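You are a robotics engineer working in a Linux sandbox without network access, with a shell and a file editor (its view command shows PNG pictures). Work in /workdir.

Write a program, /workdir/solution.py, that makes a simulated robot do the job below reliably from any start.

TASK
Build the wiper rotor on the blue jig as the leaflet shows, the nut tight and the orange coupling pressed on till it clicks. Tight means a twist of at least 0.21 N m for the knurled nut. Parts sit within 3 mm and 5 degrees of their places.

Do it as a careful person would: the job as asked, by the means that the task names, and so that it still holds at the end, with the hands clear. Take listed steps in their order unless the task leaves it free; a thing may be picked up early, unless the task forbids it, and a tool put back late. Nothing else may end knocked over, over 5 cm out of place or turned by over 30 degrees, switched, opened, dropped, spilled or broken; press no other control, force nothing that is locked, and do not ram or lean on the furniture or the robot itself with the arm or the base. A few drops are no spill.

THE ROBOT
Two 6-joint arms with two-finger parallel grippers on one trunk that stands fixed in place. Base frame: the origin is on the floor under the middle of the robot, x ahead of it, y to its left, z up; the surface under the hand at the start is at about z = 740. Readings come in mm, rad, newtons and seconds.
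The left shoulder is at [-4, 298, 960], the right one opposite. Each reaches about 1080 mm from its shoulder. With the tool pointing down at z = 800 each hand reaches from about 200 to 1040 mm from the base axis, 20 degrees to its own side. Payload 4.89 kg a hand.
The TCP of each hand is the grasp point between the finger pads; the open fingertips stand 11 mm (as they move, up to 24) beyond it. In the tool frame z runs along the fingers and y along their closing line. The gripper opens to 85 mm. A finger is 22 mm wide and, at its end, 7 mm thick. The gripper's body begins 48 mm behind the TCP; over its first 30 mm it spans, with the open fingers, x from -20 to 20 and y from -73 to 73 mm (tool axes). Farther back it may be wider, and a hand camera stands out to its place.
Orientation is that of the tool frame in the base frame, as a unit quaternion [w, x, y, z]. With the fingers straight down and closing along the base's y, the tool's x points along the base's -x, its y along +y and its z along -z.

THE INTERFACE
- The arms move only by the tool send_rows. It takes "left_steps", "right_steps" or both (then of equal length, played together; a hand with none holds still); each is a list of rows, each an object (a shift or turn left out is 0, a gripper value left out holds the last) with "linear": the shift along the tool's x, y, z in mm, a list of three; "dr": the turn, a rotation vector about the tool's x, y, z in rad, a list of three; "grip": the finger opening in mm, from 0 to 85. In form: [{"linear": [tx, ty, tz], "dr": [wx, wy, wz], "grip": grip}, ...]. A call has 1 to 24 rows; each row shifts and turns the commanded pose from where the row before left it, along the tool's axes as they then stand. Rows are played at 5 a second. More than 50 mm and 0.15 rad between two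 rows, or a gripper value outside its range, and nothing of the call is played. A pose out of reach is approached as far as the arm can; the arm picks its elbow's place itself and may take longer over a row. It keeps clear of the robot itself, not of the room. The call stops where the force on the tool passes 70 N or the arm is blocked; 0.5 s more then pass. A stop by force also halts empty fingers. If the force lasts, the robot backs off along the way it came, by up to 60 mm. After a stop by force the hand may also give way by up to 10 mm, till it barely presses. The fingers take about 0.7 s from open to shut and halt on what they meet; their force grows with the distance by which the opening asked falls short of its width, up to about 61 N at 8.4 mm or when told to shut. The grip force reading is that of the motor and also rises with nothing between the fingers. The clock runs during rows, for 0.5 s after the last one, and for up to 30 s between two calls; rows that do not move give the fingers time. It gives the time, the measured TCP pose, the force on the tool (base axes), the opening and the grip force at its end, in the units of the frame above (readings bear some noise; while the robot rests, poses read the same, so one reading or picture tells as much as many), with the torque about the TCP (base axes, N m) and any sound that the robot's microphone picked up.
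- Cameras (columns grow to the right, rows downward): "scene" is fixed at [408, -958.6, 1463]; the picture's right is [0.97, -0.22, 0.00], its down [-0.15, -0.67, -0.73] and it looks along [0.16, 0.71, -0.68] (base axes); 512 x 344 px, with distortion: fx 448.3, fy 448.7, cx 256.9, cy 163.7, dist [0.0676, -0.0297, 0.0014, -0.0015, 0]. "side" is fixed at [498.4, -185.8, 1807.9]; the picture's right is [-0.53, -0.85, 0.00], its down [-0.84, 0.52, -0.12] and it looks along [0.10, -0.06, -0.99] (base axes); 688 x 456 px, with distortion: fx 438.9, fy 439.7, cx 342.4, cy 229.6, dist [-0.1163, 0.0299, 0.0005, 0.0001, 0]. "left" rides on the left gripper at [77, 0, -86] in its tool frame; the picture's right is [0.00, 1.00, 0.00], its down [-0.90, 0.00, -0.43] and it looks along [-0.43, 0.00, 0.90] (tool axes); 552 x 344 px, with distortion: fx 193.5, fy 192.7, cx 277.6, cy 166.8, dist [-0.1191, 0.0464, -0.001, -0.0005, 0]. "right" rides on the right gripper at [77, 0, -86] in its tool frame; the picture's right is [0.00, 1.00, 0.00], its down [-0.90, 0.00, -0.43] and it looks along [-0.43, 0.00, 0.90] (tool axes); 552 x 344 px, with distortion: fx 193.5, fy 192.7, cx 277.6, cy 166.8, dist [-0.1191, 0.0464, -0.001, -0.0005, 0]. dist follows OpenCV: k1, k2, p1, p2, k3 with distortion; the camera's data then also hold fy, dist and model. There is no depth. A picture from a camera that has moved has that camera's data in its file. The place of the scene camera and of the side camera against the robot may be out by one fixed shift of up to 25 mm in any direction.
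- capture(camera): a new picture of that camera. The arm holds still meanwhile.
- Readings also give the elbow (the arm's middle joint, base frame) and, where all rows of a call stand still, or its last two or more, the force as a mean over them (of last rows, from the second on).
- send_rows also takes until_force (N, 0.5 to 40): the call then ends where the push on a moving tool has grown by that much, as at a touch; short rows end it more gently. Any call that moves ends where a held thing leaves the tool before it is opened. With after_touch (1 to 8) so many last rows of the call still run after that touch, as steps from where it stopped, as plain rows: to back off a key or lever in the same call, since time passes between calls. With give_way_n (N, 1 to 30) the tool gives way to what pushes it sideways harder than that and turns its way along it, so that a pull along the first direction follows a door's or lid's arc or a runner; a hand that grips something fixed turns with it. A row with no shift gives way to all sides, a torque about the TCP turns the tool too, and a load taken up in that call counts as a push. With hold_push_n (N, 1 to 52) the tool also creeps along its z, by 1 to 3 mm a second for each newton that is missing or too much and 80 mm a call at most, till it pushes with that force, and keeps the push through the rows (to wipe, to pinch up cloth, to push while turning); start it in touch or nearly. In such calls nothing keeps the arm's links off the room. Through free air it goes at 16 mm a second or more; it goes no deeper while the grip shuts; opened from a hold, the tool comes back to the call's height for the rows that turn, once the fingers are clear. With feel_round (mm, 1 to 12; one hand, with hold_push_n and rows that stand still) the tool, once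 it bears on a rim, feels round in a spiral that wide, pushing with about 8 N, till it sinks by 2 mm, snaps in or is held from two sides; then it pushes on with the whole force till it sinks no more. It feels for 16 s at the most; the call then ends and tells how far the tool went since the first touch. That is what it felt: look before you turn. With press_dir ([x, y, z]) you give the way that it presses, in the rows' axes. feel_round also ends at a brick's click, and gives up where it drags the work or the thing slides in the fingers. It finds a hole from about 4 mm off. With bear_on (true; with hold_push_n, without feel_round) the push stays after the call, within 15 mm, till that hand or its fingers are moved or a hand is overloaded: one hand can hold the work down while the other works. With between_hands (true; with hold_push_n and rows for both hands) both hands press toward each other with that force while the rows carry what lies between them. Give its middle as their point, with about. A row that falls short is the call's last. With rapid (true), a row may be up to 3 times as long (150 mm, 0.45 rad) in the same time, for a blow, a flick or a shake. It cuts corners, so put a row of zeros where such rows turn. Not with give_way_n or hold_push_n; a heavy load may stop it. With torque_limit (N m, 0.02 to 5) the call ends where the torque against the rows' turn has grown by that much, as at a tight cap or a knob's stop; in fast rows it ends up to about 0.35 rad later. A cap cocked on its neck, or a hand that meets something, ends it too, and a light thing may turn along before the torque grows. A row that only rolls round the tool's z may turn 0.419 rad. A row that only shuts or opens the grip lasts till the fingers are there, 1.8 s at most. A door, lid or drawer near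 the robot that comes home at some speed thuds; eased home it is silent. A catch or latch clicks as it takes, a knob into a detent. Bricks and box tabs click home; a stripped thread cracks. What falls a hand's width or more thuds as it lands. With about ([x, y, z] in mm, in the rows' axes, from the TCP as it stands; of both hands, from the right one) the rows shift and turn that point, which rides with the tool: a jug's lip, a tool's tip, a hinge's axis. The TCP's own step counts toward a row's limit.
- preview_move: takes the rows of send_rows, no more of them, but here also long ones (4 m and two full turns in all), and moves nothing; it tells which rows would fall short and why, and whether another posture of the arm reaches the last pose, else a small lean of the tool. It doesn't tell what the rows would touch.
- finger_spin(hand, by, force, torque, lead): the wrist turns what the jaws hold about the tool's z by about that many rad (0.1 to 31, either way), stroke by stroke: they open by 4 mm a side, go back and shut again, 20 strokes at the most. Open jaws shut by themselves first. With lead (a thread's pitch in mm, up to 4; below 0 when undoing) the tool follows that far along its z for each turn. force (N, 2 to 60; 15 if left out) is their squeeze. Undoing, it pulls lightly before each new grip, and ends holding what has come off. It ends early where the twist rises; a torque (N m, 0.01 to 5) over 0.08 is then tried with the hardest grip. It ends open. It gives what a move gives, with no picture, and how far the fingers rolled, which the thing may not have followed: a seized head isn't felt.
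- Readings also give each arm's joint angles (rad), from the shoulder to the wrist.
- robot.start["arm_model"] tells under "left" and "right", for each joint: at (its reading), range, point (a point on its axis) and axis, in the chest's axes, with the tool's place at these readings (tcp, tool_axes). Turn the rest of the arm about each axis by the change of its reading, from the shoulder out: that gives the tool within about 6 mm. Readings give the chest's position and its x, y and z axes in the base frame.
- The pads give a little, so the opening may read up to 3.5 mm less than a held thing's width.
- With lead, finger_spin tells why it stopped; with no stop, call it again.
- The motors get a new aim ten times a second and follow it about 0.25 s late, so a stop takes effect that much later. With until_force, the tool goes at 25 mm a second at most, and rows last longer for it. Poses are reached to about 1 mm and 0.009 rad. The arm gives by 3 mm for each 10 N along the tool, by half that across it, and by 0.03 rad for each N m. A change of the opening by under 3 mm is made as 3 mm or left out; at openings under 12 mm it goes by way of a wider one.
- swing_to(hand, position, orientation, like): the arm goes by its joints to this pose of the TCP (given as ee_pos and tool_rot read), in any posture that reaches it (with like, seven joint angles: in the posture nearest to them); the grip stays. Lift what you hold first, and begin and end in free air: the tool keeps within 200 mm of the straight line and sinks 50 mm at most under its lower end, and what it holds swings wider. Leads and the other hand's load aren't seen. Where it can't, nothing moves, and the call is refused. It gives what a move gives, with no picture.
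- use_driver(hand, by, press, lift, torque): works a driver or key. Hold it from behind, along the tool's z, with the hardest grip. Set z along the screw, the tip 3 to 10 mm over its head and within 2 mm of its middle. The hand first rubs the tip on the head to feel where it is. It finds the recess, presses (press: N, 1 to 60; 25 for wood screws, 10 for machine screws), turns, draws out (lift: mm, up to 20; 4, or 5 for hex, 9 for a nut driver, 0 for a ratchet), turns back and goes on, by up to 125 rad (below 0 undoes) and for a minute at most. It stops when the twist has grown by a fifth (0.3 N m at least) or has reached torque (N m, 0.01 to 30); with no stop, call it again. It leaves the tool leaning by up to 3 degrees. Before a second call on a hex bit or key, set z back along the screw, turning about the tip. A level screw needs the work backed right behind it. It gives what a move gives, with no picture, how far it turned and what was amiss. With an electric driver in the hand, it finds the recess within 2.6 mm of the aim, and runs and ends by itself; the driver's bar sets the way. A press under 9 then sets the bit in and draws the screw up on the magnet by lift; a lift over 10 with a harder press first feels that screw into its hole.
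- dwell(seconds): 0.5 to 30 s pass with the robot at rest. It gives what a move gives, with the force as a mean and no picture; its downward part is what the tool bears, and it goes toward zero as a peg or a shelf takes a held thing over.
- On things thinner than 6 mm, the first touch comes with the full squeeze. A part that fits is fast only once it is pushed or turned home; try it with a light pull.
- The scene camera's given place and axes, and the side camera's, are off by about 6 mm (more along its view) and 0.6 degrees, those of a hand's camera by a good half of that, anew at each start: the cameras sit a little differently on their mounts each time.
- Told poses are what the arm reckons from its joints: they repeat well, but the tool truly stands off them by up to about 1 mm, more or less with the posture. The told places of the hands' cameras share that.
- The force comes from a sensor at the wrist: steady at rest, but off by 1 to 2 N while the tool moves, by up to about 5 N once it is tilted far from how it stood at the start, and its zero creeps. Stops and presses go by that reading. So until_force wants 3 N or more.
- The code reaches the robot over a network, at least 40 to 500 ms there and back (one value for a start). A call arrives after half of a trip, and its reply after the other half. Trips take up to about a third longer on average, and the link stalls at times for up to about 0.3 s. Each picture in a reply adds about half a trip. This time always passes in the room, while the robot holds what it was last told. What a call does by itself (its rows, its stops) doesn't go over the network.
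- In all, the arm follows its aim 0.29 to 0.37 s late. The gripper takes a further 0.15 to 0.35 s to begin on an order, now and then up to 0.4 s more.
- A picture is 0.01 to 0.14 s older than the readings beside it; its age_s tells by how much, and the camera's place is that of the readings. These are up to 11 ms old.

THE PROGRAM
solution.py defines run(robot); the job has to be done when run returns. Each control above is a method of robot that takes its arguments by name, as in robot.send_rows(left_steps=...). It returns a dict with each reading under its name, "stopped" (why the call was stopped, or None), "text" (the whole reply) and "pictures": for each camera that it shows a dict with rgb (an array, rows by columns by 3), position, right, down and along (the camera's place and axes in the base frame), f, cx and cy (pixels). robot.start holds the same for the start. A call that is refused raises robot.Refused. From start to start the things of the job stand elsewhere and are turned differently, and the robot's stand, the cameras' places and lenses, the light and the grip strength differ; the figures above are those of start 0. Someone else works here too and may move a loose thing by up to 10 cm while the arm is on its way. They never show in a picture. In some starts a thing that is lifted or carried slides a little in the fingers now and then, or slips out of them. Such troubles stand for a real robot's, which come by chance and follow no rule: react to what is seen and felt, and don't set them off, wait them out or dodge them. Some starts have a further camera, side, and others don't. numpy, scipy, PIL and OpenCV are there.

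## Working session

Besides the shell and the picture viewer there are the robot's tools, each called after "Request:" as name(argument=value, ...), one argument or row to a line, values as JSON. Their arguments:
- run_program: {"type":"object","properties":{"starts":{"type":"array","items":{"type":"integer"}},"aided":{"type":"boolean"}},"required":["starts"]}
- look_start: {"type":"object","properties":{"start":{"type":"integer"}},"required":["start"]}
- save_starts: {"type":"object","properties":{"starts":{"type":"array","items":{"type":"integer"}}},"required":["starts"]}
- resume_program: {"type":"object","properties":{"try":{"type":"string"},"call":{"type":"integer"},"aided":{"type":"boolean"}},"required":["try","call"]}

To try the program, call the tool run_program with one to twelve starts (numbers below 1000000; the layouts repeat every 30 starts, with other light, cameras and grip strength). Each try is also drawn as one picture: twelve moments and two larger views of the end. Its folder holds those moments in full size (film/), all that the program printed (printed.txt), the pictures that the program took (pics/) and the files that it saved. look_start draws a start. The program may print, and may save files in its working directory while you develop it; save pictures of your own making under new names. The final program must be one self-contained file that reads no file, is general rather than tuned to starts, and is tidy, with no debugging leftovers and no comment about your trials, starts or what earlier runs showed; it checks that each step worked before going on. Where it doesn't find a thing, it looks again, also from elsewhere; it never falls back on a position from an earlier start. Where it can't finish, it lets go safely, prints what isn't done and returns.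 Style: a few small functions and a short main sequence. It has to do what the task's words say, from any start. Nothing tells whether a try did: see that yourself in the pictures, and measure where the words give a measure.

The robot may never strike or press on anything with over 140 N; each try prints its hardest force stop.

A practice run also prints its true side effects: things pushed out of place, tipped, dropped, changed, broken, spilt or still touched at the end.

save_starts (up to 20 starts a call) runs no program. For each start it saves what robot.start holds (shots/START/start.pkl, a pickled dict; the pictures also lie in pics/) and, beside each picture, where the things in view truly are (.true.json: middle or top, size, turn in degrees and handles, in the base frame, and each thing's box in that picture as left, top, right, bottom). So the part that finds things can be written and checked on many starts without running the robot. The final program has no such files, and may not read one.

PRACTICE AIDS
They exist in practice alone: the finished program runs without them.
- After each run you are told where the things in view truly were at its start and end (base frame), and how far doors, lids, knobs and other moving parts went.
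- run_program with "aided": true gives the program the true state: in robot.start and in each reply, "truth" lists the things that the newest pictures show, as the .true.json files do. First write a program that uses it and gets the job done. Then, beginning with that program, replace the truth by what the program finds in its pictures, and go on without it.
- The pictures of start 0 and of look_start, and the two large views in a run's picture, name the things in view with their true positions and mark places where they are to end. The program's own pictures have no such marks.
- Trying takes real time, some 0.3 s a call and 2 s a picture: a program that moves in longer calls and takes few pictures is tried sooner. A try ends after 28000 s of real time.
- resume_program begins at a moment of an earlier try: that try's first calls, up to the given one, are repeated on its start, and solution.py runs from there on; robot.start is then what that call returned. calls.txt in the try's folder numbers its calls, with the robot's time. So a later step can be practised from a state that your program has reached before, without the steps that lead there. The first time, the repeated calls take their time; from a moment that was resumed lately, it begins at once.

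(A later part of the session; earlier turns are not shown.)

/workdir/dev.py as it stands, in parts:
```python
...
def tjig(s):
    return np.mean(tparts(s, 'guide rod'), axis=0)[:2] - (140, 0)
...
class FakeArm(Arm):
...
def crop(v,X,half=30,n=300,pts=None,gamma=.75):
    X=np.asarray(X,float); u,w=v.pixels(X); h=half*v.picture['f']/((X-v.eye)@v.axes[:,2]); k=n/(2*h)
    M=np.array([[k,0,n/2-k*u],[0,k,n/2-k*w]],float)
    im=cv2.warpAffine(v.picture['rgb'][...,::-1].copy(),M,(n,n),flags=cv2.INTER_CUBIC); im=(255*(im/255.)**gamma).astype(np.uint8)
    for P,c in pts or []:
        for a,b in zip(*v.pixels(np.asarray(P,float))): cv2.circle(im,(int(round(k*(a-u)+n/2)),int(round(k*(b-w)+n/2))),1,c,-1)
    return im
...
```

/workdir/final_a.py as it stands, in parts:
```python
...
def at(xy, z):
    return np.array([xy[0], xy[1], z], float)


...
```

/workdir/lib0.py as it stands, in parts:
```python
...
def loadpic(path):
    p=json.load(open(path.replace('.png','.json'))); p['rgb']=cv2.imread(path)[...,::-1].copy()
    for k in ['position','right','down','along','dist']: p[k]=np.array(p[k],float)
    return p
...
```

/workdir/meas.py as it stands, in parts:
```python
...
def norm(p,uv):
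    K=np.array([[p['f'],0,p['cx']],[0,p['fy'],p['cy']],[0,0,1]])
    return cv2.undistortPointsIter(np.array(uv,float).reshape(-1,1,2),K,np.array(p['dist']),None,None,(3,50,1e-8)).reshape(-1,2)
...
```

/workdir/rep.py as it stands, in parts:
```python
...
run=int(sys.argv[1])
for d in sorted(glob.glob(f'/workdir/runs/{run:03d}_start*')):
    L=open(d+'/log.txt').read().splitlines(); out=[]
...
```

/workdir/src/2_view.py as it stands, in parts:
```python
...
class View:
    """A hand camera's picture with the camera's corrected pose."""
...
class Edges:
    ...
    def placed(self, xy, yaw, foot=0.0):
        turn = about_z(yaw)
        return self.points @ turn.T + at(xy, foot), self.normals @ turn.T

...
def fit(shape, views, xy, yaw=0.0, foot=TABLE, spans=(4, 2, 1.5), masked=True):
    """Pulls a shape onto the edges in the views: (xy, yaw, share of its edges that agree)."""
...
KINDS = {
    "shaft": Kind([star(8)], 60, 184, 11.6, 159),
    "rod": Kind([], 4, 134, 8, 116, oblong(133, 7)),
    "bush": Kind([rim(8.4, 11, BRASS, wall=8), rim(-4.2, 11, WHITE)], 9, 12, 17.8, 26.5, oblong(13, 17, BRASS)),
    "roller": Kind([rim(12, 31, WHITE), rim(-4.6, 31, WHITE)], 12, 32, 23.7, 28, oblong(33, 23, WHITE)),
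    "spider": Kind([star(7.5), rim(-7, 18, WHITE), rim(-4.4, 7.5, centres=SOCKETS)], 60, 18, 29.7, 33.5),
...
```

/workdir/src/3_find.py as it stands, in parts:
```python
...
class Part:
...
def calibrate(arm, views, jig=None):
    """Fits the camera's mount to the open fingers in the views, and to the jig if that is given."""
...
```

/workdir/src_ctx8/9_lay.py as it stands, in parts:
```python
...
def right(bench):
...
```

Request:
run_program(
  starts=[300,301,302,303,304,305,306,307,308,309],
)

```text
start 300: the program ran to its end; ended at 1514 s after 791 calls; force stops 0; side effects: none; picture: runs/037_start300/film.png
truly, at the start (base frame, mm): rotor shaft middle [556.0, -111.0, 832.0], turned 154.0 degrees; guide rod middle [865.0, -205.0, 811.0], turned -90.0 degrees; thrust bush middle [862.0, -370.0, 746.0], turned -103.0 degrees; wiper roller middle [657.0, -133.0, 756.0], turned -4.0 degrees; wiper roller middle [564.0, -588.0, 756.0], turned -176.0 degrees; wiper roller middle [541.0, -500.0, 756.0], turned -165.0 degrees; guide rod middle [865.0, -250.0, 811.0], turned -90.0 degrees; thrust bush middle [516.0, -373.0, 746.0], turned -72.0 degrees; wiper roller middle [472.0, -321.0, 756.0], turned 108.0 degrees; wiper roller middle [871.0, -461.0, 756.0], turned 50.0 degrees; wiper roller middle [722.0, -484.0, 756.0], turned -118.0 degrees; guide rod middle [865.0, -295.0, 811.0], turned -90.0 degrees; thrust bush middle [798.0, -336.0, 746.0], turned 141.0 degrees; wiper roller middle [805.0, -415.0, 756.0], turned -14.0 degrees; wiper roller middle [618.0, -354.0, 756.0], turned -91.0 degrees; wiper roller middle [543.0, -308.0, 756.0], turned 1.0 degrees
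truly, at the end (base frame, mm): rotor shaft middle [719.0, -260.0, 842.0], turned 151.0 degrees; guide rod middle [700.0, -208.0, 821.0], turned -122.0 degrees; thrust bush middle [701.0, -208.0, 772.0], turned 50.0 degrees; wiper roller middle [773.0, -250.0, 794.0], turned 3.0 degrees; wiper roller middle [701.0, -292.0, 858.0], turned -122.0 degrees; wiper roller middle [700.0, -209.0, 858.0], turned -163.0 degrees; guide rod middle [773.0, -249.0, 821.0], turned -130.0 degrees; thrust bush middle [702.0, -292.0, 772.0], turned -165.0 degrees; wiper roller middle [700.0, -208.0, 826.0], turned -148.0 degrees; wiper roller middle [773.0, -248.0, 858.0], turned 73.0 degrees; wiper roller middle [702.0, -291.0, 826.0], turned 158.0 degrees; guide rod middle [702.0, -292.0, 821.0], turned -67.0 degrees; thrust bush middle [773.0, -249.0, 772.0], turned 68.0 degrees; wiper roller middle [773.0, -249.0, 826.0], turned 14.0 degrees; wiper roller middle [701.0, -208.0, 794.0], turned 20.0 degrees; wiper roller middle [701.0, -292.0, 794.0], turned -94.0 degrees
It seems that the roller is no longer where it was; looking again.
It seems that the nut slipped out of the fingers; looking again.
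The rotor is built, the nut is tight and the coupling has clicked.

start 301: the program ran to its end; ended at 1208 s after 702 calls; force stops 0; side effects: none; picture: runs/037_start301/film.png
truly, at the start (base frame, mm): rotor shaft middle [545.0, 0.0, 832.0], turned -20.0 degrees; guide rod middle [765.0, -155.0, 811.0], turned -90.0 degrees; thrust bush middle [539.0, -239.0, 746.0], turned 179.0 degrees; wiper roller middle [535.0, -302.0, 756.0], turned -115.0 degrees; wiper roller middle [589.0, -526.0, 756.0], turned -166.0 degrees; wiper roller middle [580.0, -350.0, 756.0], turned 150.0 degrees; guide rod middle [765.0, -200.0, 811.0], turned -90.0 degrees; thrust bush middle [678.0, -358.0, 746.0], turned -62.0 degrees; wiper roller middle [714.0, -236.0, 756.0], turned -59.0 degrees; wiper roller middle [619.0, -411.0, 756.0], turned 83.0 degrees; wiper roller middle [453.0, -213.0, 756.0], turned -165.0 degrees; guide rod middle [765.0, -245.0, 811.0], turned -90.0 degrees; thrust bush middle [496.0, -418.0, 746.0], turned -158.0 degrees; wiper roller middle [493.0, -504.0, 756.0], turned 7.0 degrees; wiper roller middle [368.0, -422.0, 756.0], turned -169.0 degrees; wiper roller middle [617.0, -294.0, 756.0], turned 163.0 degrees
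truly, at the end (base frame, mm): rotor shaft middle [637.0, -200.0, 842.0], turned -90.0 degrees; guide rod middle [601.0, -158.0, 821.0], turned -124.0 degrees; thrust bush middle [673.0, -199.0, 772.0], turned 156.0 degrees; wiper roller middle [673.0, -200.0, 794.0], turned -88.0 degrees; wiper roller middle [673.0, -200.0, 858.0], turned -134.0 degrees; wiper roller middle [602.0, -242.0, 794.0], turned 65.0 degrees; guide rod middle [673.0, -200.0, 821.0], turned -124.0 degrees; thrust bush middle [601.0, -159.0, 772.0], turned 56.0 degrees; wiper roller middle [601.0, -158.0, 794.0], turned 59.0 degrees; wiper roller middle [672.0, -200.0, 826.0], turned 122.0 degrees; wiper roller middle [601.0, -159.0, 826.0], turned -72.0 degrees; guide rod middle [601.0, -242.0, 821.0], turned -65.0 degrees; thrust bush middle [602.0, -242.0, 772.0], turned 132.0 degrees; wiper roller middle [601.0, -243.0, 858.0], turned 60.0 degrees; wiper roller middle [600.0, -159.0, 858.0], turned -161.0 degrees; wiper roller middle [602.0, -242.0, 826.0], turned -21.0 degrees
The rotor is built, the nut is tight and the coupling has clicked.

start 302: the program ran to its end; ended at 1297 s after 732 calls; force stops 0; side effects: none; picture: runs/037_start302/film.png
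truly, at the start (base frame, mm): rotor shaft middle [590.0, -140.0, 832.0], turned 141.0 degrees; guide rod middle [865.0, -205.0, 811.0], turned -90.0 degrees; thrust bush middle [859.0, -370.0, 746.0], turned 67.0 degrees; wiper roller middle [686.0, -489.0, 756.0], turned 71.0 degrees; wiper roller middle [820.0, -229.0, 756.0], turned 15.0 degrees; wiper roller middle [556.0, -348.0, 756.0], turned 137.0 degrees; guide rod middle [865.0, -250.0, 811.0], turned -90.0 degrees; thrust bush middle [677.0, -544.0, 746.0], turned -76.0 degrees; wiper roller middle [827.0, -603.0, 756.0], turned 67.0 degrees; wiper roller middle [710.0, -370.0, 756.0], turned -159.0 degrees; wiper roller middle [810.0, -543.0, 756.0], turned 3.0 degrees; guide rod middle [865.0, -295.0, 811.0], turned -90.0 degrees; thrust bush middle [864.0, -124.0, 746.0], turned 57.0 degrees; wiper roller middle [663.0, -614.0, 756.0], turned 69.0 degrees; wiper roller middle [768.0, -341.0, 756.0], turned -43.0 degrees; wiper roller middle [612.0, -616.0, 756.0], turned 92.0 degrees
truly, at the end (base frame, mm): rotor shaft middle [719.0, -260.0, 842.0], turned 151.0 degrees; guide rod middle [700.0, -209.0, 821.0], turned -122.0 degrees; thrust bush middle [773.0, -250.0, 772.0], turned 31.0 degrees; wiper roller middle [700.0, -209.0, 826.0], turned -174.0 degrees; wiper roller middle [701.0, -292.0, 794.0], turned -93.0 degrees; wiper roller middle [773.0, -249.0, 826.0], turned 166.0 degrees; guide rod middle [773.0, -249.0, 821.0], turned -131.0 degrees; thrust bush middle [702.0, -292.0, 772.0], turned -139.0 degrees; wiper roller middle [773.0, -249.0, 858.0], turned 90.0 degrees; wiper roller middle [701.0, -209.0, 794.0], turned -90.0 degrees; wiper roller middle [702.0, -292.0, 826.0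], turned -73.0 degrees; guide rod middle [702.0, -292.0, 821.0], turned -63.0 degrees; thrust bush middle [700.0, -209.0, 772.0], turned 126.0 degrees; wiper roller middle [699.0, -209.0, 858.0], turned 80.0 degrees; wiper roller middle [773.0, -249.0, 794.0], turned -28.0 degrees; wiper roller middle [703.0, -292.0, 858.0], turned 147.0 degrees
It seems that the roller is no longer where it was; looking again.
The rotor is built, the nut is tight and the coupling has clicked.

start 303: the program ran to its end; ended at 1601 s after 798 calls; force stops 0; side effects: none; picture: runs/037_start303/film.png
truly, at the start (base frame, mm): rotor shaft middle [384.0, -195.0, 832.0], turned 95.0 degrees; guide rod middle [765.0, -255.0, 811.0], turned -90.0 degrees; thrust bush middle [428.0, -702.0, 746.0], turned -107.0 degrees; wiper roller middle [540.0, -176.0, 756.0], turned 149.0 degrees; wiper roller middle [510.0, -578.0, 756.0], turned -46.0 degrees; wiper roller middle [563.0, -538.0, 756.0], turned -67.0 degrees; guide rod middle [765.0, -300.0, 811.0], turned -90.0 degrees; thrust bush middle [554.0, -455.0, 746.0], turned -16.0 degrees; wiper roller middle [673.0, -426.0, 756.0], turned 121.0 degrees; wiper roller middle [613.0, -395.0, 756.0], turned 117.0 degrees; wiper roller middle [719.0, -479.0, 756.0], turned -164.0 degrees; guide rod middle [765.0, -345.0, 811.0], turned -90.0 degrees; thrust bush middle [588.0, -122.0, 746.0], turned 151.0 degrees; wiper roller middle [652.0, -534.0, 756.0], turned 96.0 degrees; wiper roller middle [660.0, -626.0, 756.0], turned -85.0 degrees; wiper roller middle [487.0, -512.0, 756.0], turned 116.0 degrees
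truly, at the end (base frame, mm): rotor shaft middle [619.0, -289.0, 842.0], turned 30.0 degrees; guide rod middle [601.0, -259.0, 821.0], turned -116.0 degrees; thrust bush middle [601.0, -342.0, 772.0], turned -135.0 degrees; wiper roller middle [601.0, -259.0, 794.0], turned -124.0 degrees; wiper roller middle [600.0, -259.0, 858.0], turned -31.0 degrees; wiper roller middle [673.0, -301.0, 858.0], turned -38.0 degrees; guide rod middle [673.0, -300.0, 821.0], turned -45.0 degrees; thrust bush middle [673.0, -300.0, 772.0], turned 5.0 degrees; wiper roller middle [673.0, -300.0, 794.0], turned 114.0 degrees; wiper roller middle [601.0, -341.0, 794.0], turned 121.0 degrees; wiper roller middle [674.0, -300.0, 826.0], turned -128.0 degrees; guide rod middle [601.0, -341.0, 821.0], turned -57.0 degrees; thrust bush middle [601.0, -259.0, 772.0], turned -128.0 degrees; wiper roller middle [602.0, -341.0, 826.0], turned 22.0 degrees; wiper roller middle [601.0, -342.0, 858.0], turned -31.0 degrees; wiper roller middle [601.0, -260.0, 826.0], turned -118.0 degrees
It seems that the spider did not go into its place; looking again.
The rotor is built, the nut is tight and the coupling has clicked.

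start 304: the program ran to its end; ended at 1201 s after 655 calls; force stops 0; side effects: none; picture: runs/037_start304/film.png
truly, at the start (base frame, mm): rotor shaft middle [533.0, -40.0, 832.0], turned -103.0 degrees; guide rod middle [815.0, -155.0, 811.0], turned -90.0 degrees; thrust bush middle [658.0, -330.0, 746.0], turned -34.0 degrees; wiper roller middle [444.0, -313.0, 756.0], turned -101.0 degrees; wiper roller middle [557.0, -462.0, 756.0], turned -88.0 degrees; wiper roller middle [817.0, -376.0, 756.0], turned -49.0 degrees; guide rod middle [815.0, -200.0, 811.0], turned -90.0 degrees; thrust bush middle [705.0, -373.0, 746.0], turned 31.0 degrees; wiper roller middle [428.0, -461.0, 756.0], turned 143.0 degrees; wiper roller middle [572.0, -291.0, 756.0], turned 64.0 degrees; wiper roller middle [444.0, -565.0, 756.0], turned 121.0 degrees; guide rod middle [815.0, -245.0, 811.0], turned -90.0 degrees; thrust bush middle [495.0, -345.0, 746.0], turned 111.0 degrees; wiper roller middle [749.0, -314.0, 756.0], turned -39.0 degrees; wiper roller middle [587.0, -588.0, 756.0], turned 4.0 degrees; wiper roller middle [642.0, -396.0, 756.0], turned -149.0 degrees
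truly, at the end (base frame, mm): rotor shaft middle [687.0, -200.0, 842.0], turned -89.0 degrees; guide rod middle [650.0, -158.0, 821.0], turned -123.0 degrees; thrust bush middle [722.0, -199.0, 772.0], turned 5.0 degrees; wiper roller middle [650.0, -158.0, 826.0], turned 4.0 degrees; wiper roller middle [651.0, -242.0, 826.0], turned -164.0 degrees; wiper roller middle [722.0, -200.0, 826.0], turned -21.0 degrees; guide rod middle [723.0, -199.0, 821.0], turned -126.0 degrees; thrust bush middle [650.0, -158.0, 772.0], turned 152.0 degrees; wiper roller middle [722.0, -199.0, 858.0], turned -179.0 degrees; wiper roller middle [650.0, -158.0, 794.0], turned 166.0 degrees; wiper roller middle [651.0, -242.0, 858.0], turned -176.0 degrees; guide rod middle [652.0, -242.0, 821.0], turned -64.0 degrees; thrust bush middle [652.0, -242.0, 772.0], turned 21.0 degrees; wiper roller middle [722.0, -200.0, 794.0], turned -20.0 degrees; wiper roller middle [650.0, -159.0, 858.0], turned 13.0 degrees; wiper roller middle [653.0, -242.0, 794.0], turned 131.0 degrees
The rotor is built, the nut is tight and the coupling has clicked.

start 305: the program ran to its end; ended at 1124 s after 660 calls; force stops 0; side effects: none; picture: runs/037_start305/film.png
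truly, at the start (base frame, mm): rotor shaft middle [606.0, -55.0, 832.0], turned 73.0 degrees; guide rod middle [765.0, -155.0, 811.0], turned -90.0 degrees; thrust bush middle [424.0, -189.0, 746.0], turned -50.0 degrees; wiper roller middle [715.0, -86.0, 756.0], turned 159.0 degrees; wiper roller middle [632.0, -387.0, 756.0], turned 96.0 degrees; wiper roller middle [432.0, -387.0, 756.0], turned -95.0 degrees; guide rod middle [765.0, -200.0, 811.0], turned -90.0 degrees; thrust bush middle [680.0, -359.0, 746.0], turned -138.0 degrees; wiper roller middle [539.0, -398.0, 756.0], turned -157.0 degrees; wiper roller middle [713.0, -138.0, 756.0], turned -21.0 degrees; wiper roller middle [655.0, -519.0, 756.0], turned -45.0 degrees; guide rod middle [765.0, -245.0, 811.0], turned -90.0 degrees; thrust bush middle [417.0, -443.0, 746.0], turned -105.0 degrees; wiper roller middle [563.0, -603.0, 756.0], turned -5.0 degrees; wiper roller middle [500.0, -323.0, 756.0], turned 67.0 degrees; wiper roller middle [635.0, -469.0, 756.0], turned -109.0 degrees
truly, at the end (base frame, mm): rotor shaft middle [619.0, -189.0, 842.0], turned 30.0 degrees; guide rod middle [600.0, -158.0, 821.0], turned -116.0 degrees; thrust bush middle [600.0, -159.0, 772.0], turned 23.0 degrees; wiper roller middle [600.0, -159.0, 794.0], turned -121.0 degrees; wiper roller middle [672.0, -200.0, 826.0], turned 130.0 degrees; wiper roller middle [602.0, -241.0, 826.0], turned -173.0 degrees; guide rod middle [673.0, -199.0, 821.0], turned -127.0 degrees; thrust bush middle [672.0, -199.0, 772.0], turned -121.0 degrees; wiper roller middle [600.0, -159.0, 826.0], turned -40.0 degrees; wiper roller middle [673.0, -200.0, 794.0], turned 148.0 degrees; wiper roller middle [600.0, -159.0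, 858.0], turned -44.0 degrees; guide rod middle [601.0, -242.0, 821.0], turned -66.0 degrees; thrust bush middle [601.0, -241.0, 772.0], turned -164.0 degrees; wiper roller middle [601.0, -242.0, 858.0], turned 56.0 degrees; wiper roller middle [601.0, -242.0, 794.0], turned -21.0 degrees; wiper roller middle [672.0, -199.0, 858.0], turned -84.0 degrees
The rotor is built, the nut is tight and the coupling has clicked.

start 306: the program ran to its end; ended at 1372 s after 752 calls; force stops 0; side effects: none; picture: runs/037_start306/film.png
truly, at the start (base frame, mm): rotor shaft middle [644.0, -104.0, 832.0], turned -60.0 degrees; guide rod middle [965.0, -155.0, 811.0], turned -90.0 degrees; thrust bush middle [833.0, -311.0, 746.0], turned -92.0 degrees; wiper roller middle [1021.0, -498.0, 756.0], turned -78.0 degrees; wiper roller middle [771.0, -545.0, 756.0], turned -142.0 degrees; wiper roller middle [955.0, -392.0, 756.0], turned 49.0 degrees; guide rod middle [965.0, -200.0, 811.0], turned -90.0 degrees; thrust bush middle [894.0, -346.0, 746.0], turned 158.0 degrees; wiper roller middle [820.0, -488.0, 756.0], turned -36.0 degrees; wiper roller middle [918.0, -261.0, 756.0], turned -166.0 degrees; wiper roller middle [823.0, -352.0, 756.0], turned 76.0 degrees; guide rod middle [965.0, -245.0, 811.0], turned -90.0 degrees; thrust bush middle [909.0, -152.0, 746.0], turned 79.0 degrees; wiper roller middle [705.0, -225.0, 756.0], turned -117.0 degrees; wiper roller middle [614.0, -473.0, 756.0], turned -4.0 degrees; wiper roller middle [833.0, -424.0, 756.0], turned -67.0 degrees
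truly, at the end (base frame, mm): rotor shaft middle [837.0, -200.0, 842.0], turned -90.0 degrees; guide rod middle [801.0, -158.0, 821.0], turned -101.0 degrees; thrust bush middle [873.0, -200.0, 772.0], turned -135.0 degrees; wiper roller middle [801.0, -242.0, 858.0], turned -41.0 degrees; wiper roller middle [801.0, -159.0, 858.0], turned -141.0 degrees; wiper roller middle [873.0, -201.0, 858.0], turned 64.0 degrees; guide rod middle [873.0, -200.0, 821.0], turned -44.0 degrees; thrust bush middle [801.0, -242.0, 772.0], turned 64.0 degrees; wiper roller middle [801.0, -158.0, 826.0], turned 80.0 degrees; wiper roller middle [873.0, -200.0, 826.0], turned -140.0 degrees; wiper roller middle [872.0, -200.0, 794.0], turned 102.0 degrees; guide rod middle [801.0, -241.0, 821.0], turned -85.0 degrees; thrust bush middle [800.0, -158.0, 772.0], turned 132.0 degrees; wiper roller middle [800.0, -158.0, 794.0], turned -32.0 degrees; wiper roller middle [802.0, -242.0, 826.0], turned -83.0 degrees; wiper roller middle [802.0, -241.0, 794.0], turned -160.0 degrees
The rotor is built, the nut is tight and the coupling has clicked.

start 307: the program ran to its end; ended at 1250 s after 692 calls; force stops 0; side effects: none; picture: runs/037_start307/film.png
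truly, at the start (base frame, mm): rotor shaft middle [524.0, 163.0, 832.0], turned 36.0 degrees; guide rod middle [765.0, -155.0, 811.0], turned -90.0 degrees; thrust bush middle [841.0, -388.0, 746.0], turned -83.0 degrees; wiper roller middle [652.0, -301.0, 756.0], turned 102.0 degrees; wiper roller middle [787.0, -493.0, 756.0], turned -110.0 degrees; wiper roller middle [661.0, -594.0, 756.0], turned 24.0 degrees; guide rod middle [765.0, -200.0, 811.0], turned -90.0 degrees; thrust bush middle [710.0, -89.0, 746.0], turned -6.0 degrees; wiper roller middle [512.0, -313.0, 756.0], turned 63.0 degrees; wiper roller middle [488.0, -379.0, 756.0], turned 169.0 degrees; wiper roller middle [759.0, -416.0, 756.0], turned -26.0 degrees; guide rod middle [765.0, -245.0, 811.0], turned -90.0 degrees; thrust bush middle [388.0, -207.0, 746.0], turned -27.0 degrees; wiper roller middle [654.0, -79.0, 756.0], turned -143.0 degrees; wiper roller middle [537.0, -503.0, 756.0], turned 27.0 degrees; wiper roller middle [627.0, -510.0, 756.0], turned 68.0 degrees
truly, at the end (base frame, mm): rotor shaft middle [619.0, -189.0, 842.0], turned 31.0 degrees; guide rod middle [600.0, -158.0, 821.0], turned -117.0 degrees; thrust bush middle [602.0, -242.0, 772.0], turned 165.0 degrees; wiper roller middle [674.0, -199.0, 794.0], turned 31.0 degrees; wiper roller middle [673.0, -198.0, 858.0], turned -85.0 degrees; wiper roller middle [603.0, -242.0, 858.0], turned 78.0 degrees; guide rod middle [673.0, -199.0, 821.0], turned -125.0 degrees; thrust bush middle [673.0, -199.0, 772.0], turned 20.0 degrees; wiper roller middle [602.0, -242.0, 794.0], turned -33.0 degrees; wiper roller middle [601.0, -159.0, 826.0], turned -76.0 degrees; wiper roller middle [673.0, -199.0, 826.0],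 turned 10.0 degrees; guide rod middle [602.0, -242.0, 821.0], turned -67.0 degrees; thrust bush middle [601.0, -159.0, 772.0], turned 47.0 degrees; wiper roller middle [600.0, -158.0, 794.0], turned -68.0 degrees; wiper roller middle [602.0, -241.0, 826.0], turned -49.0 degrees; wiper roller middle [600.0, -158.0, 858.0], turned 69.0 degrees
It seems that the bush is no longer where it was; looking again.
The rotor is built, the nut is tight and the coupling has clicked.

start 308: the program ran to its end; ended at 1218 s after 661 calls; force stops 0; side effects: none; picture: runs/037_start308/film.png
truly, at the start (base frame, mm): rotor shaft middle [564.0, -88.0, 832.0], turned 134.0 degrees; guide rod middle [815.0, -155.0, 811.0], turned -90.0 degrees; thrust bush middle [574.0, -440.0, 746.0], turned 86.0 degrees; wiper roller middle [437.0, -482.0, 756.0], turned -137.0 degrees; wiper roller middle [510.0, -442.0, 756.0], turned 4.0 degrees; wiper roller middle [769.0, -293.0, 756.0], turned 69.0 degrees; guide rod middle [815.0, -200.0, 811.0], turned -90.0 degrees; thrust bush middle [674.0, -464.0, 746.0], turned 30.0 degrees; wiper roller middle [758.0, -361.0, 756.0], turned -11.0 degrees; wiper roller middle [525.0, -241.0, 756.0], turned 26.0 degrees; wiper roller middle [576.0, -275.0, 756.0], turned -143.0 degrees; guide rod middle [815.0, -245.0, 811.0], turned -90.0 degrees; thrust bush middle [822.0, -343.0, 746.0], turned -164.0 degrees; wiper roller middle [476.0, -236.0, 756.0], turned -146.0 degrees; wiper roller middle [654.0, -531.0, 756.0], turned 150.0 degrees; wiper roller middle [685.0, -411.0, 756.0], turned -1.0 degrees
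truly, at the end (base frame, mm): rotor shaft middle [669.0, -210.0, 842.0], turned 150.0 degrees; guide rod middle [651.0, -158.0, 821.0], turned -123.0 degrees; thrust bush middle [651.0, -158.0, 772.0], turned -149.0 degrees; wiper roller middle [651.0, -242.0, 858.0], turned -83.0 degrees; wiper roller middle [722.0, -199.0, 858.0], turned 35.0 degrees; wiper roller middle [723.0, -199.0, 794.0], turned 98.0 degrees; guide rod middle [723.0, -199.0, 821.0], turned -131.0 degrees; thrust bush middle [651.0, -242.0, 772.0], turned -55.0 degrees; wiper roller middle [723.0, -199.0, 826.0], turned 21.0 degrees; wiper roller middle [651.0, -242.0, 794.0], turned -94.0 degrees; wiper roller middle [651.0, -159.0, 794.0], turned -41.0 degrees; guide rod middle [651.0, -242.0, 821.0], turned -65.0 degrees; thrust bush middle [723.0, -199.0, 772.0], turned -143.0 degrees; wiper roller middle [650.0, -159.0, 826.0], turned -59.0 degrees; wiper roller middle [650.0, -159.0, 858.0], turned 148.0 degrees; wiper roller middle [651.0, -242.0, 826.0], turned -88.0 degrees
The rotor is built, the nut is tight and the coupling has clicked.

start 309: the program ran to its end; ended at 1209 s after 677 calls; force stops 0; side effects: none; picture: runs/037_start309/film.png
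truly, at the start (base frame, mm): rotor shaft middle [567.0, -50.0, 832.0], turned 124.0 degrees; guide rod middle [815.0, -155.0, 811.0], turned -90.0 degrees; thrust bush middle [767.0, -198.0, 746.0], turned 120.0 degrees; wiper roller middle [743.0, -348.0, 756.0], turned 11.0 degrees; wiper roller middle [681.0, -364.0, 756.0], turned 109.0 degrees; wiper roller middle [622.0, -351.0, 756.0], turned -63.0 degrees; guide rod middle [815.0, -200.0, 811.0], turned -90.0 degrees; thrust bush middle [650.0, -295.0, 746.0], turned 132.0 degrees; wiper roller middle [754.0, -476.0, 756.0], turned -106.0 degrees; wiper roller middle [847.0, -579.0, 756.0], turned 167.0 degrees; wiper roller middle [731.0, -299.0, 756.0], turned -18.0 degrees; guide rod middle [815.0, -245.0, 811.0], turned -90.0 degrees; thrust bush middle [640.0, -424.0, 746.0], turned 37.0 degrees; wiper roller middle [823.0, -357.0, 756.0], turned 124.0 degrees; wiper roller middle [642.0, -546.0, 756.0], turned 122.0 degrees; wiper roller middle [584.0, -536.0, 756.0], turned 111.0 degrees
truly, at the end (base frame, mm): rotor shaft middle [669.0, -210.0, 842.0], turned 151.0 degrees; guide rod middle [650.0, -159.0, 821.0], turned -121.0 degrees; thrust bush middle [650.0, -158.0, 772.0], turned -142.0 degrees; wiper roller middle [723.0, -199.0, 826.0], turned 38.0 degrees; wiper roller middle [652.0, -242.0, 794.0], turned 16.0 degrees; wiper roller middle [650.0, -158.0, 794.0], turned 50.0 degrees; guide rod middle [723.0, -199.0, 821.0], turned -130.0 degrees; thrust bush middle [723.0, -199.0, 772.0], turned 62.0 degrees; wiper roller middle [652.0, -241.0, 826.0], turned 172.0 degrees; wiper roller middle [651.0, -242.0, 858.0], turned -147.0 degrees; wiper roller middle [722.0, -198.0,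 794.0], turned -90.0 degrees; guide rod middle [652.0, -242.0, 821.0], turned -62.0 degrees; thrust bush middle [652.0, -242.0, 772.0], turned -65.0 degrees; wiper roller middle [650.0, -158.0, 826.0], turned -125.0 degrees; wiper roller middle [723.0, -200.0, 858.0], turned 152.0 degrees; wiper roller middle [650.0, -158.0, 858.0], turned 116.0 degrees
The rotor is built, the nut is tight and the coupling has clicked.
```

```bash
cd /workdir; ls runs/037_start303 runs/037_start303/film; tail -22 runs/037_start303/calls.txt | cut -c1-220; cat runs/037_start303/printed.txt
```

```text
runs/037_start303:
calls.txt
film
film.png
pics
printed.txt
solution.py

runs/037_start303/film:
00_0s.png
01_53s.png
02_104s.png
03_148s.png
04_233s.png
05_359s.png
06_549s.png
07_718s.png
08_886s.png
09_1035s.png
10_1275s.png
11_1601s.png
777 1565.3 s capture
778 1567.1 s send_rows
779 1567.5 s capture
780 1569.1 s send_rows
781 1569.6 s capture
782 1571.3 s send_rows
783 1571.7 s capture
784 1573.6 s send_rows
785 1576.2 s send_rows
786 1578.5 s send_rows
787 1579.9 s send_rows
788 1582.6 s send_rows
789 1585.4 s send_rows
790 1587.0 s send_rows
791 1588.3 s send_rows
792 1589.9 s send_rows
793 1592.4 s send_rows
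794 1594.1 s send_rows
795 1595.3 s send_rows
796 1596.6 s send_rows
797 1597.8 s send_rows
798 1600.4 s send_rows
It seems that the spider did not go into its place; looking again.
The rotor is built, the nut is tight and the coupling has clicked.
```

View /workdir/runs/037_start303/film.png

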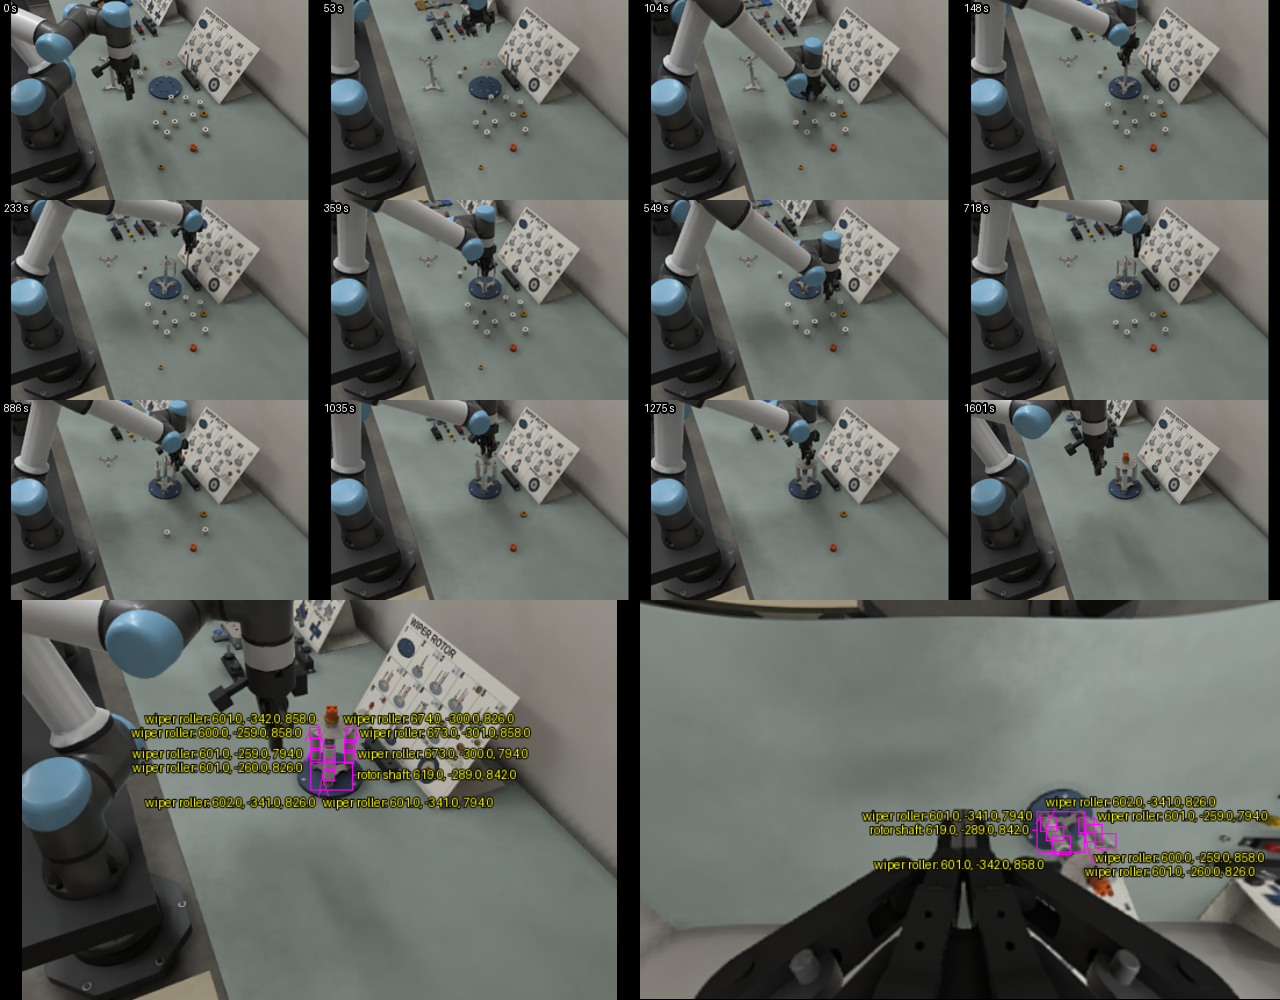

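```bash
cd /workdir && cat > t66.py <<'E'
from t42 import *
import sys,json
run=int(sys.argv[1]); tiles=[]
for d in sorted(glob.glob(f'runs/{run:03d}_start*')):
    s=int(d.split('start')[1]); im=cv2.imread(sorted(glob.glob(d+'/film/*.png'))[-1])
    cam=loadpic(d+'/pics/000_scene.png'); cam.setdefault('fy',cam['f']); cam.setdefault('dist',[0]*5)
    cam['rgb']=cv2.resize(im,cam['rgb'].shape[1::-1])[...,::-1]
    a=crop(View(cam,np.zeros(6)),at(tjig(s),850),half=125,n=280,gamma=.85)
    fs=sorted(glob.glob(d+'/pics/*right.png'),key=lambda f:int(f.split('/')[-1].split('_')[0]))
    b=crop(View(loadpic(fs[-1]),np.zeros(6)),at(tjig(s),890),half=90,n=280,gamma=.85)
    t=np.vstack([a,b]); cv2.putText(t,str(s),(4,18),0,.6,(0,255,255),2); tiles.append(t)
tiles+= [np.zeros_like(tiles[0])]*(-len(tiles)%5)
cv2.imwrite('v/a.png',np.vstack([np.hstack(tiles[k:k+5]) for k in range(0,len(tiles),5)]))
E
python3 t66.py 37
```

```text
(no output)
```

View /workdir/v/a.png

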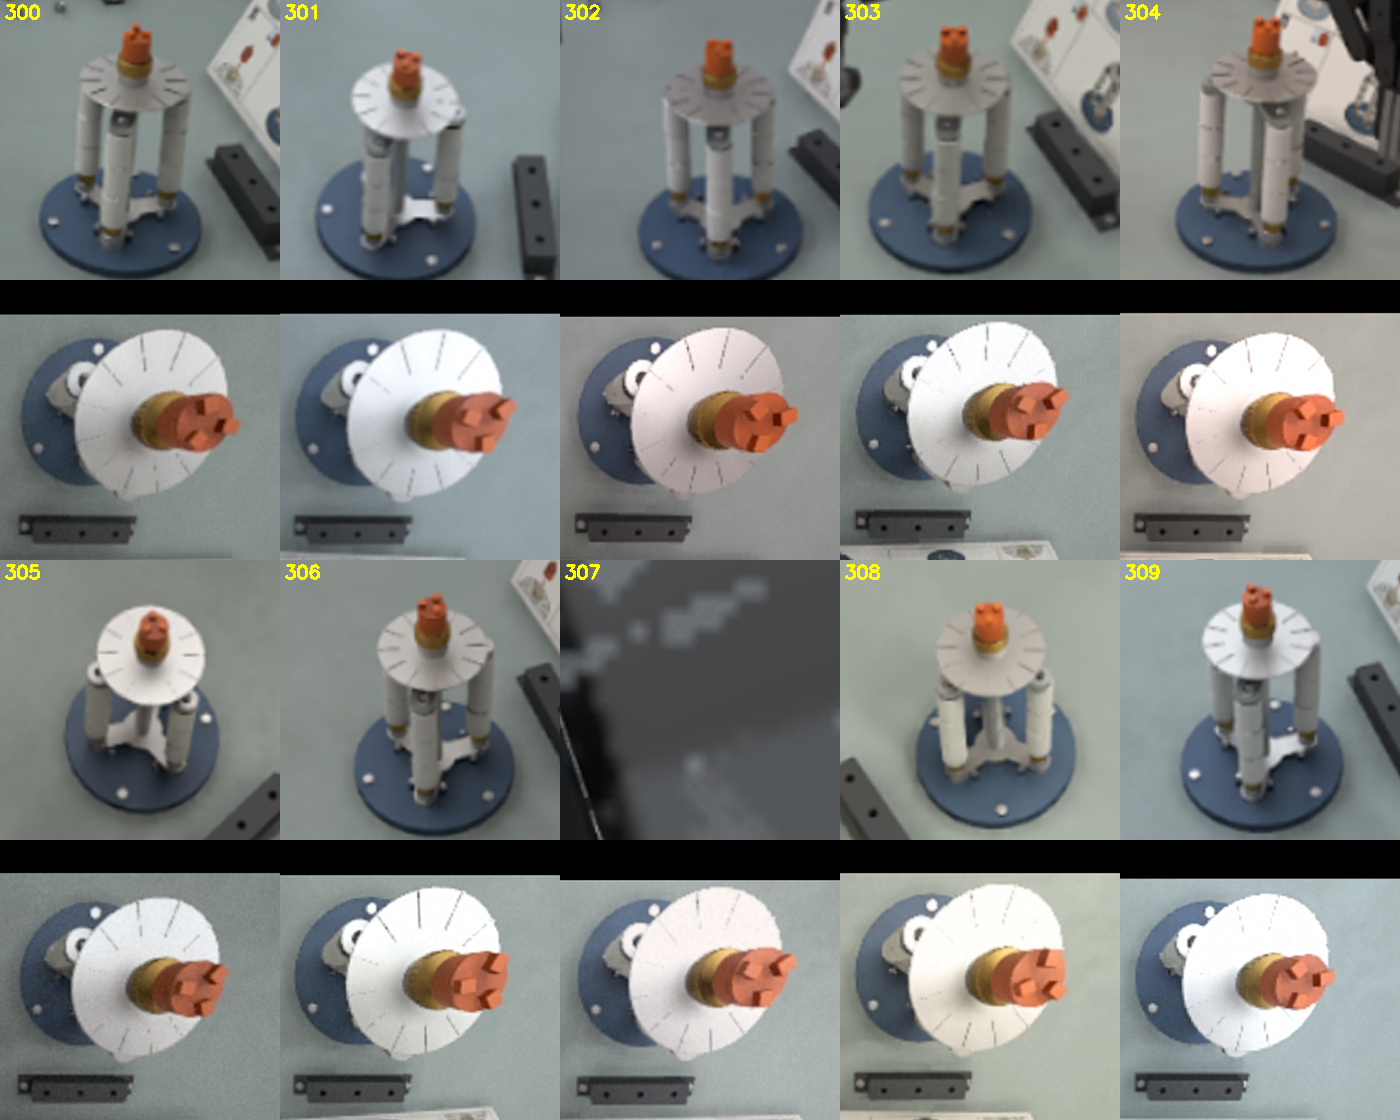

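```bash
cd /workdir && cat > t67.py <<'E'
from t42 import *
import sys
run,s=37,303
fs=sorted(glob.glob(f'runs/{run:03d}_start{s}/pics/*right.png'),key=lambda f:int(f.split('/')[-1].split('_')[0]))[1:]
arm=FakeArm(); P=[loadpic(f) for f in fs]; V=[View(p,arm.mount) for p in P[1:7]]
jig=Part('jig',tjig(s)+(3,-5)); calibrate(arm,V,jig); print(jig,arm.mount)
C=[l for l in open(f'runs/{run:03d}_start{s}/calls.txt') if 'capture' in l]; print(len(C),len(fs))
tiles=[]
for k,(f,p) in enumerate(zip(fs,P)):
    if abs(p['position'][2]-(952+33.5+86))<4 and abs(np.linalg.norm(np.array(p['position'][:2])-jig.xy)-77)<4 and k>100:
        v=View(p,arm.mount); r=[fit(KINDS['spider'].shape,[v],jig.xy,jig.yaw+d,952,(6,4,2,1.5)) for d in (0,4,-4)]
        if max(x[2] for x in r)<.2: continue
        print(f,C[k].strip(),[(np.round(x[0]-jig.xy,1).tolist(),round(float(x[1]-jig.yaw),1),round(float(x[2]),2)) for x in r])
        xy,yaw,_=max(r,key=lambda x:x[2])
        tiles.append(crop(v,at(jig.xy,960),half=70,n=450,pts=[(np.vstack([e.placed(xy,yaw,952)[0] for e in KINDS['spider'].shape]),(0,0,255))]))
        for j in (k-1,k-2): tiles.append(cv2.resize(P[j]['rgb'][:,104:448,::-1],(450,450)))
cv2.imwrite('v/a.png',np.vstack([np.hstack(tiles[k:k+3]) for k in range(0,len(tiles),3)][:3]))
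E
python3 t67.py
```

```text
Part(name='jig', xy=array([ 625.66, -300.41]), yaw=np.float64(0.00046492299213328795), score=0.0, floor=740.0, pose='upright') [-0.24  5.08 -3.08 -0.3  -0.09  0.22]
144 144
runs/037_start303/pics/743_right.png 682 1218.2 s capture [([-1.0, -0.5], 0.3, 0.74), ([-1.0, -0.5], 0.4, 0.74), ([-1.0, -0.5], 0.3, 0.74)]
```

View /workdir/v/a.png

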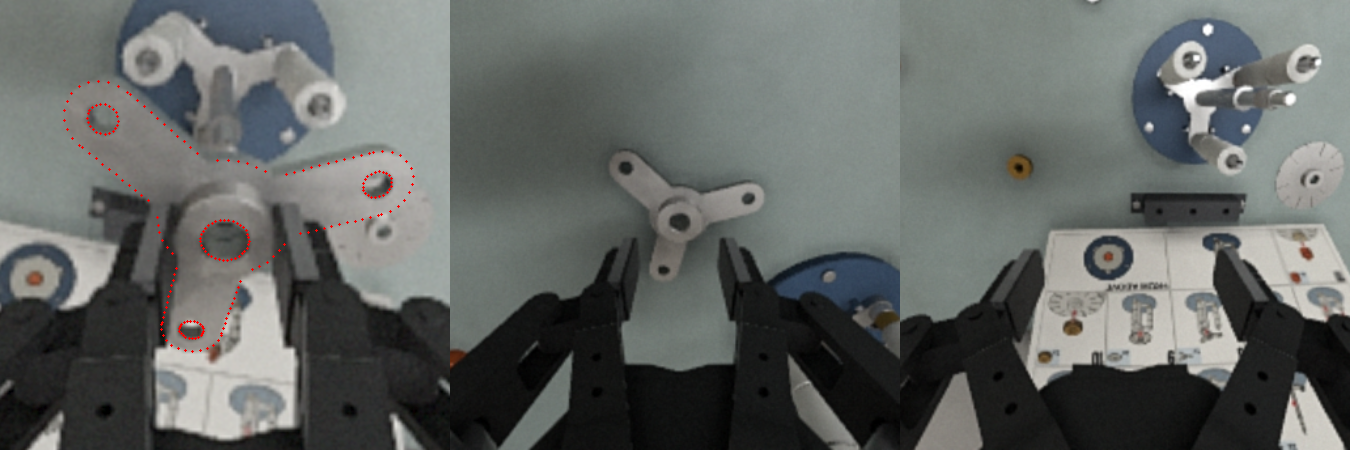

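```bash
cd /workdir && cat >> t67.py <<'E'
tiles=[]
for k,(f,p) in enumerate(zip(fs,P)):
    t=float(C[k].split()[1])
    if 960<t<1120: print(k,C[k].strip(),np.round(p['position'],1),np.linalg.norm(np.array(p['position'][:2])-jig.xy).round(1))
    if 960<t<1120 and p['position'][2]<1080 : 
        v=View(p,arm.mount); print('   ',[(np.round(x[0]-jig.xy,1).tolist(),round(float(x[1]-jig.yaw),1),round(float(x[2]),2)) for x in [fit(KINDS['spider'].shape,[v],jig.xy,jig.yaw+d,952,(6,4,2,1.5)) for d in (0,4,-4)]])
        tiles.append(cv2.resize(p['rgb'][:,104:448,::-1],(450,450)))
tiles=(tiles+[np.zeros_like(tiles[0])]*6)[:6]
cv2.imwrite('v/a.png',np.vstack([np.hstack(tiles[k:k+3]) for k in range(0,len(tiles),3)][:3]))
E
python3 t67.py; awk '$2>990 && $2<1125' runs/037_start303/calls.txt | tr '\n' ';'
```

```text
Part(name='jig', xy=array([ 625.66, -300.41]), yaw=np.float64(0.00046492299213328795), score=0.0, floor=740.0, pose='upright') [-0.24  5.08 -3.08 -0.3  -0.09  0.22]
144 144
runs/037_start303/pics/743_right.png 682 1218.2 s capture [([-1.0, -0.5], 0.3, 0.74), ([-1.0, -0.5], 0.4, 0.74), ([-1.0, -0.5], 0.3, 0.74)]
95 541 995.0 s capture [ 624.7 -215.7 1070.6] 84.7
    [([1.2, 1.2], -2.9, 0.31), ([-0.1, 3.0], 3.6, 0.34), ([1.6, -2.5], -4.3, 0.42)]
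96 543 997.2 s capture [ 550.7 -258.4 1070.7] 85.9
    [([-2.5, 1.2], 0.4, 0.38), ([-1.2, -1.3], 6.7, 0.4), ([0.7, 3.3], -4.3, 0.36)]
97 545 999.3 s capture [ 551.5 -343.4 1070.9] 85.7
    [([-1.0, -3.2], -3.0, 0.4), ([-0.6, 0.1], -0.0, 0.34), ([-2.5, 3.4], -4.0, 0.42)]
98 547 1001.4 s capture [ 625.9 -386.  1071.2] 85.6
    [([1.2, -0.7], -0.8, 0.32), ([-1.1, -2.8], 3.6, 0.28), ([0.7, -0.9], -1.0, 0.36)]
99 551 1009.5 s capture [368.3 -21.6 899.4] 379.4
    [([0.0, 0.0], 0.0, 0.0), ([0.0, 0.0], 4.0, 0.0), ([0.0, 0.0], -4.0, 0.0)]
100 560 1028.0 s capture [ 553.5 -327.8 1071.6] 77.2
    [([0.3, 0.3], 0.5, 0.66), ([0.3, 0.3], 0.5, 0.66), ([0.3, 0.3], 0.5, 0.66)]
538 990.3 s send_rows;539 992.6 s send_rows;540 994.6 s send_rows;541 995.0 s capture;542 996.8 s send_rows;543 997.2 s capture;544 999.0 s send_rows;545 999.3 s capture;546 1001.0 s send_rows;547 1001.4 s capture;548 1005.0 s send_rows;549 1007.3 s send_rows;550 1009.1 s send_rows;551 1009.5 s capture;552 1010.9 s send_rows;553 1013.6 s send_rows;554 1015.9 s send_rows;555 1018.0 s send_rows;556 1021.1 s send_rows;557 1024.0 s send_rows;558 1026.3 s send_rows;559 1027.6 s send_rows;560 1028.0 s capture;561 1029.5 s send_rows;562 1030.8 s send_rows;563 1033.7 s send_rows;564 1035.1 s send_rows;565 1036.3 s send_rows;566 1037.6 s send_rows;567 1039.4 s send_rows;568 1040.8 s send_rows;569 1042.0 s send_rows;570 1043.3 s send_rows;571 1045.0 s send_rows;572 1046.6 s send_rows;573 1047.8 s send_rows;574 1049.1 s send_rows;575 1052.3 s send_rows;576 1053.7 s send_rows;577 1055.0 s send_rows;578 1056.3 s send_rows;579 1058.0 s send_rows;580 1059.4 s send_rows;581 1060.7 s send_rows;582 1061.9 s send_rows;583 1063.6 s send_rows;584 1065.0 s send_rows;585 1066.3 s send_rows;586 1067.6 s send_rows;587 1068.8 s send_rows;588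 1070.3 s send_rows;589 1072.1 s send_rows;590 1073.3 s send_rows;591 1074.6 s send_rows;592 1076.4 s send_rows;593 1077.8 s send_rows;594 1079.1 s send_rows;595 1080.4 s send_rows;596 1082.1 s send_rows;597 1083.6 s send_rows;598 1084.9 s send_rows;599 1086.2 s send_rows;600 1088.0 s send_rows;601 1089.4 s send_rows;602 1090.7 s send_rows;603 1092.0 s send_rows;604 1093.4 s send_rows;605 1094.8 s send_rows;606 1096.0 s send_rows;607 1098.5 s send_rows;608 1101.2 s send_rows;609 1104.1 s send_rows;610 1108.0 s send_rows;611 1110.2 s send_rows;612 1112.0 s send_rows;613 1113.9 s send_rows;614 1115.2 s send_rows;615 1117.4 s send_rows;616 1119.9 s send_rows;617 1120.2 s capture;618 1122.8 s send_rows;619 1123.2 s capture;
```

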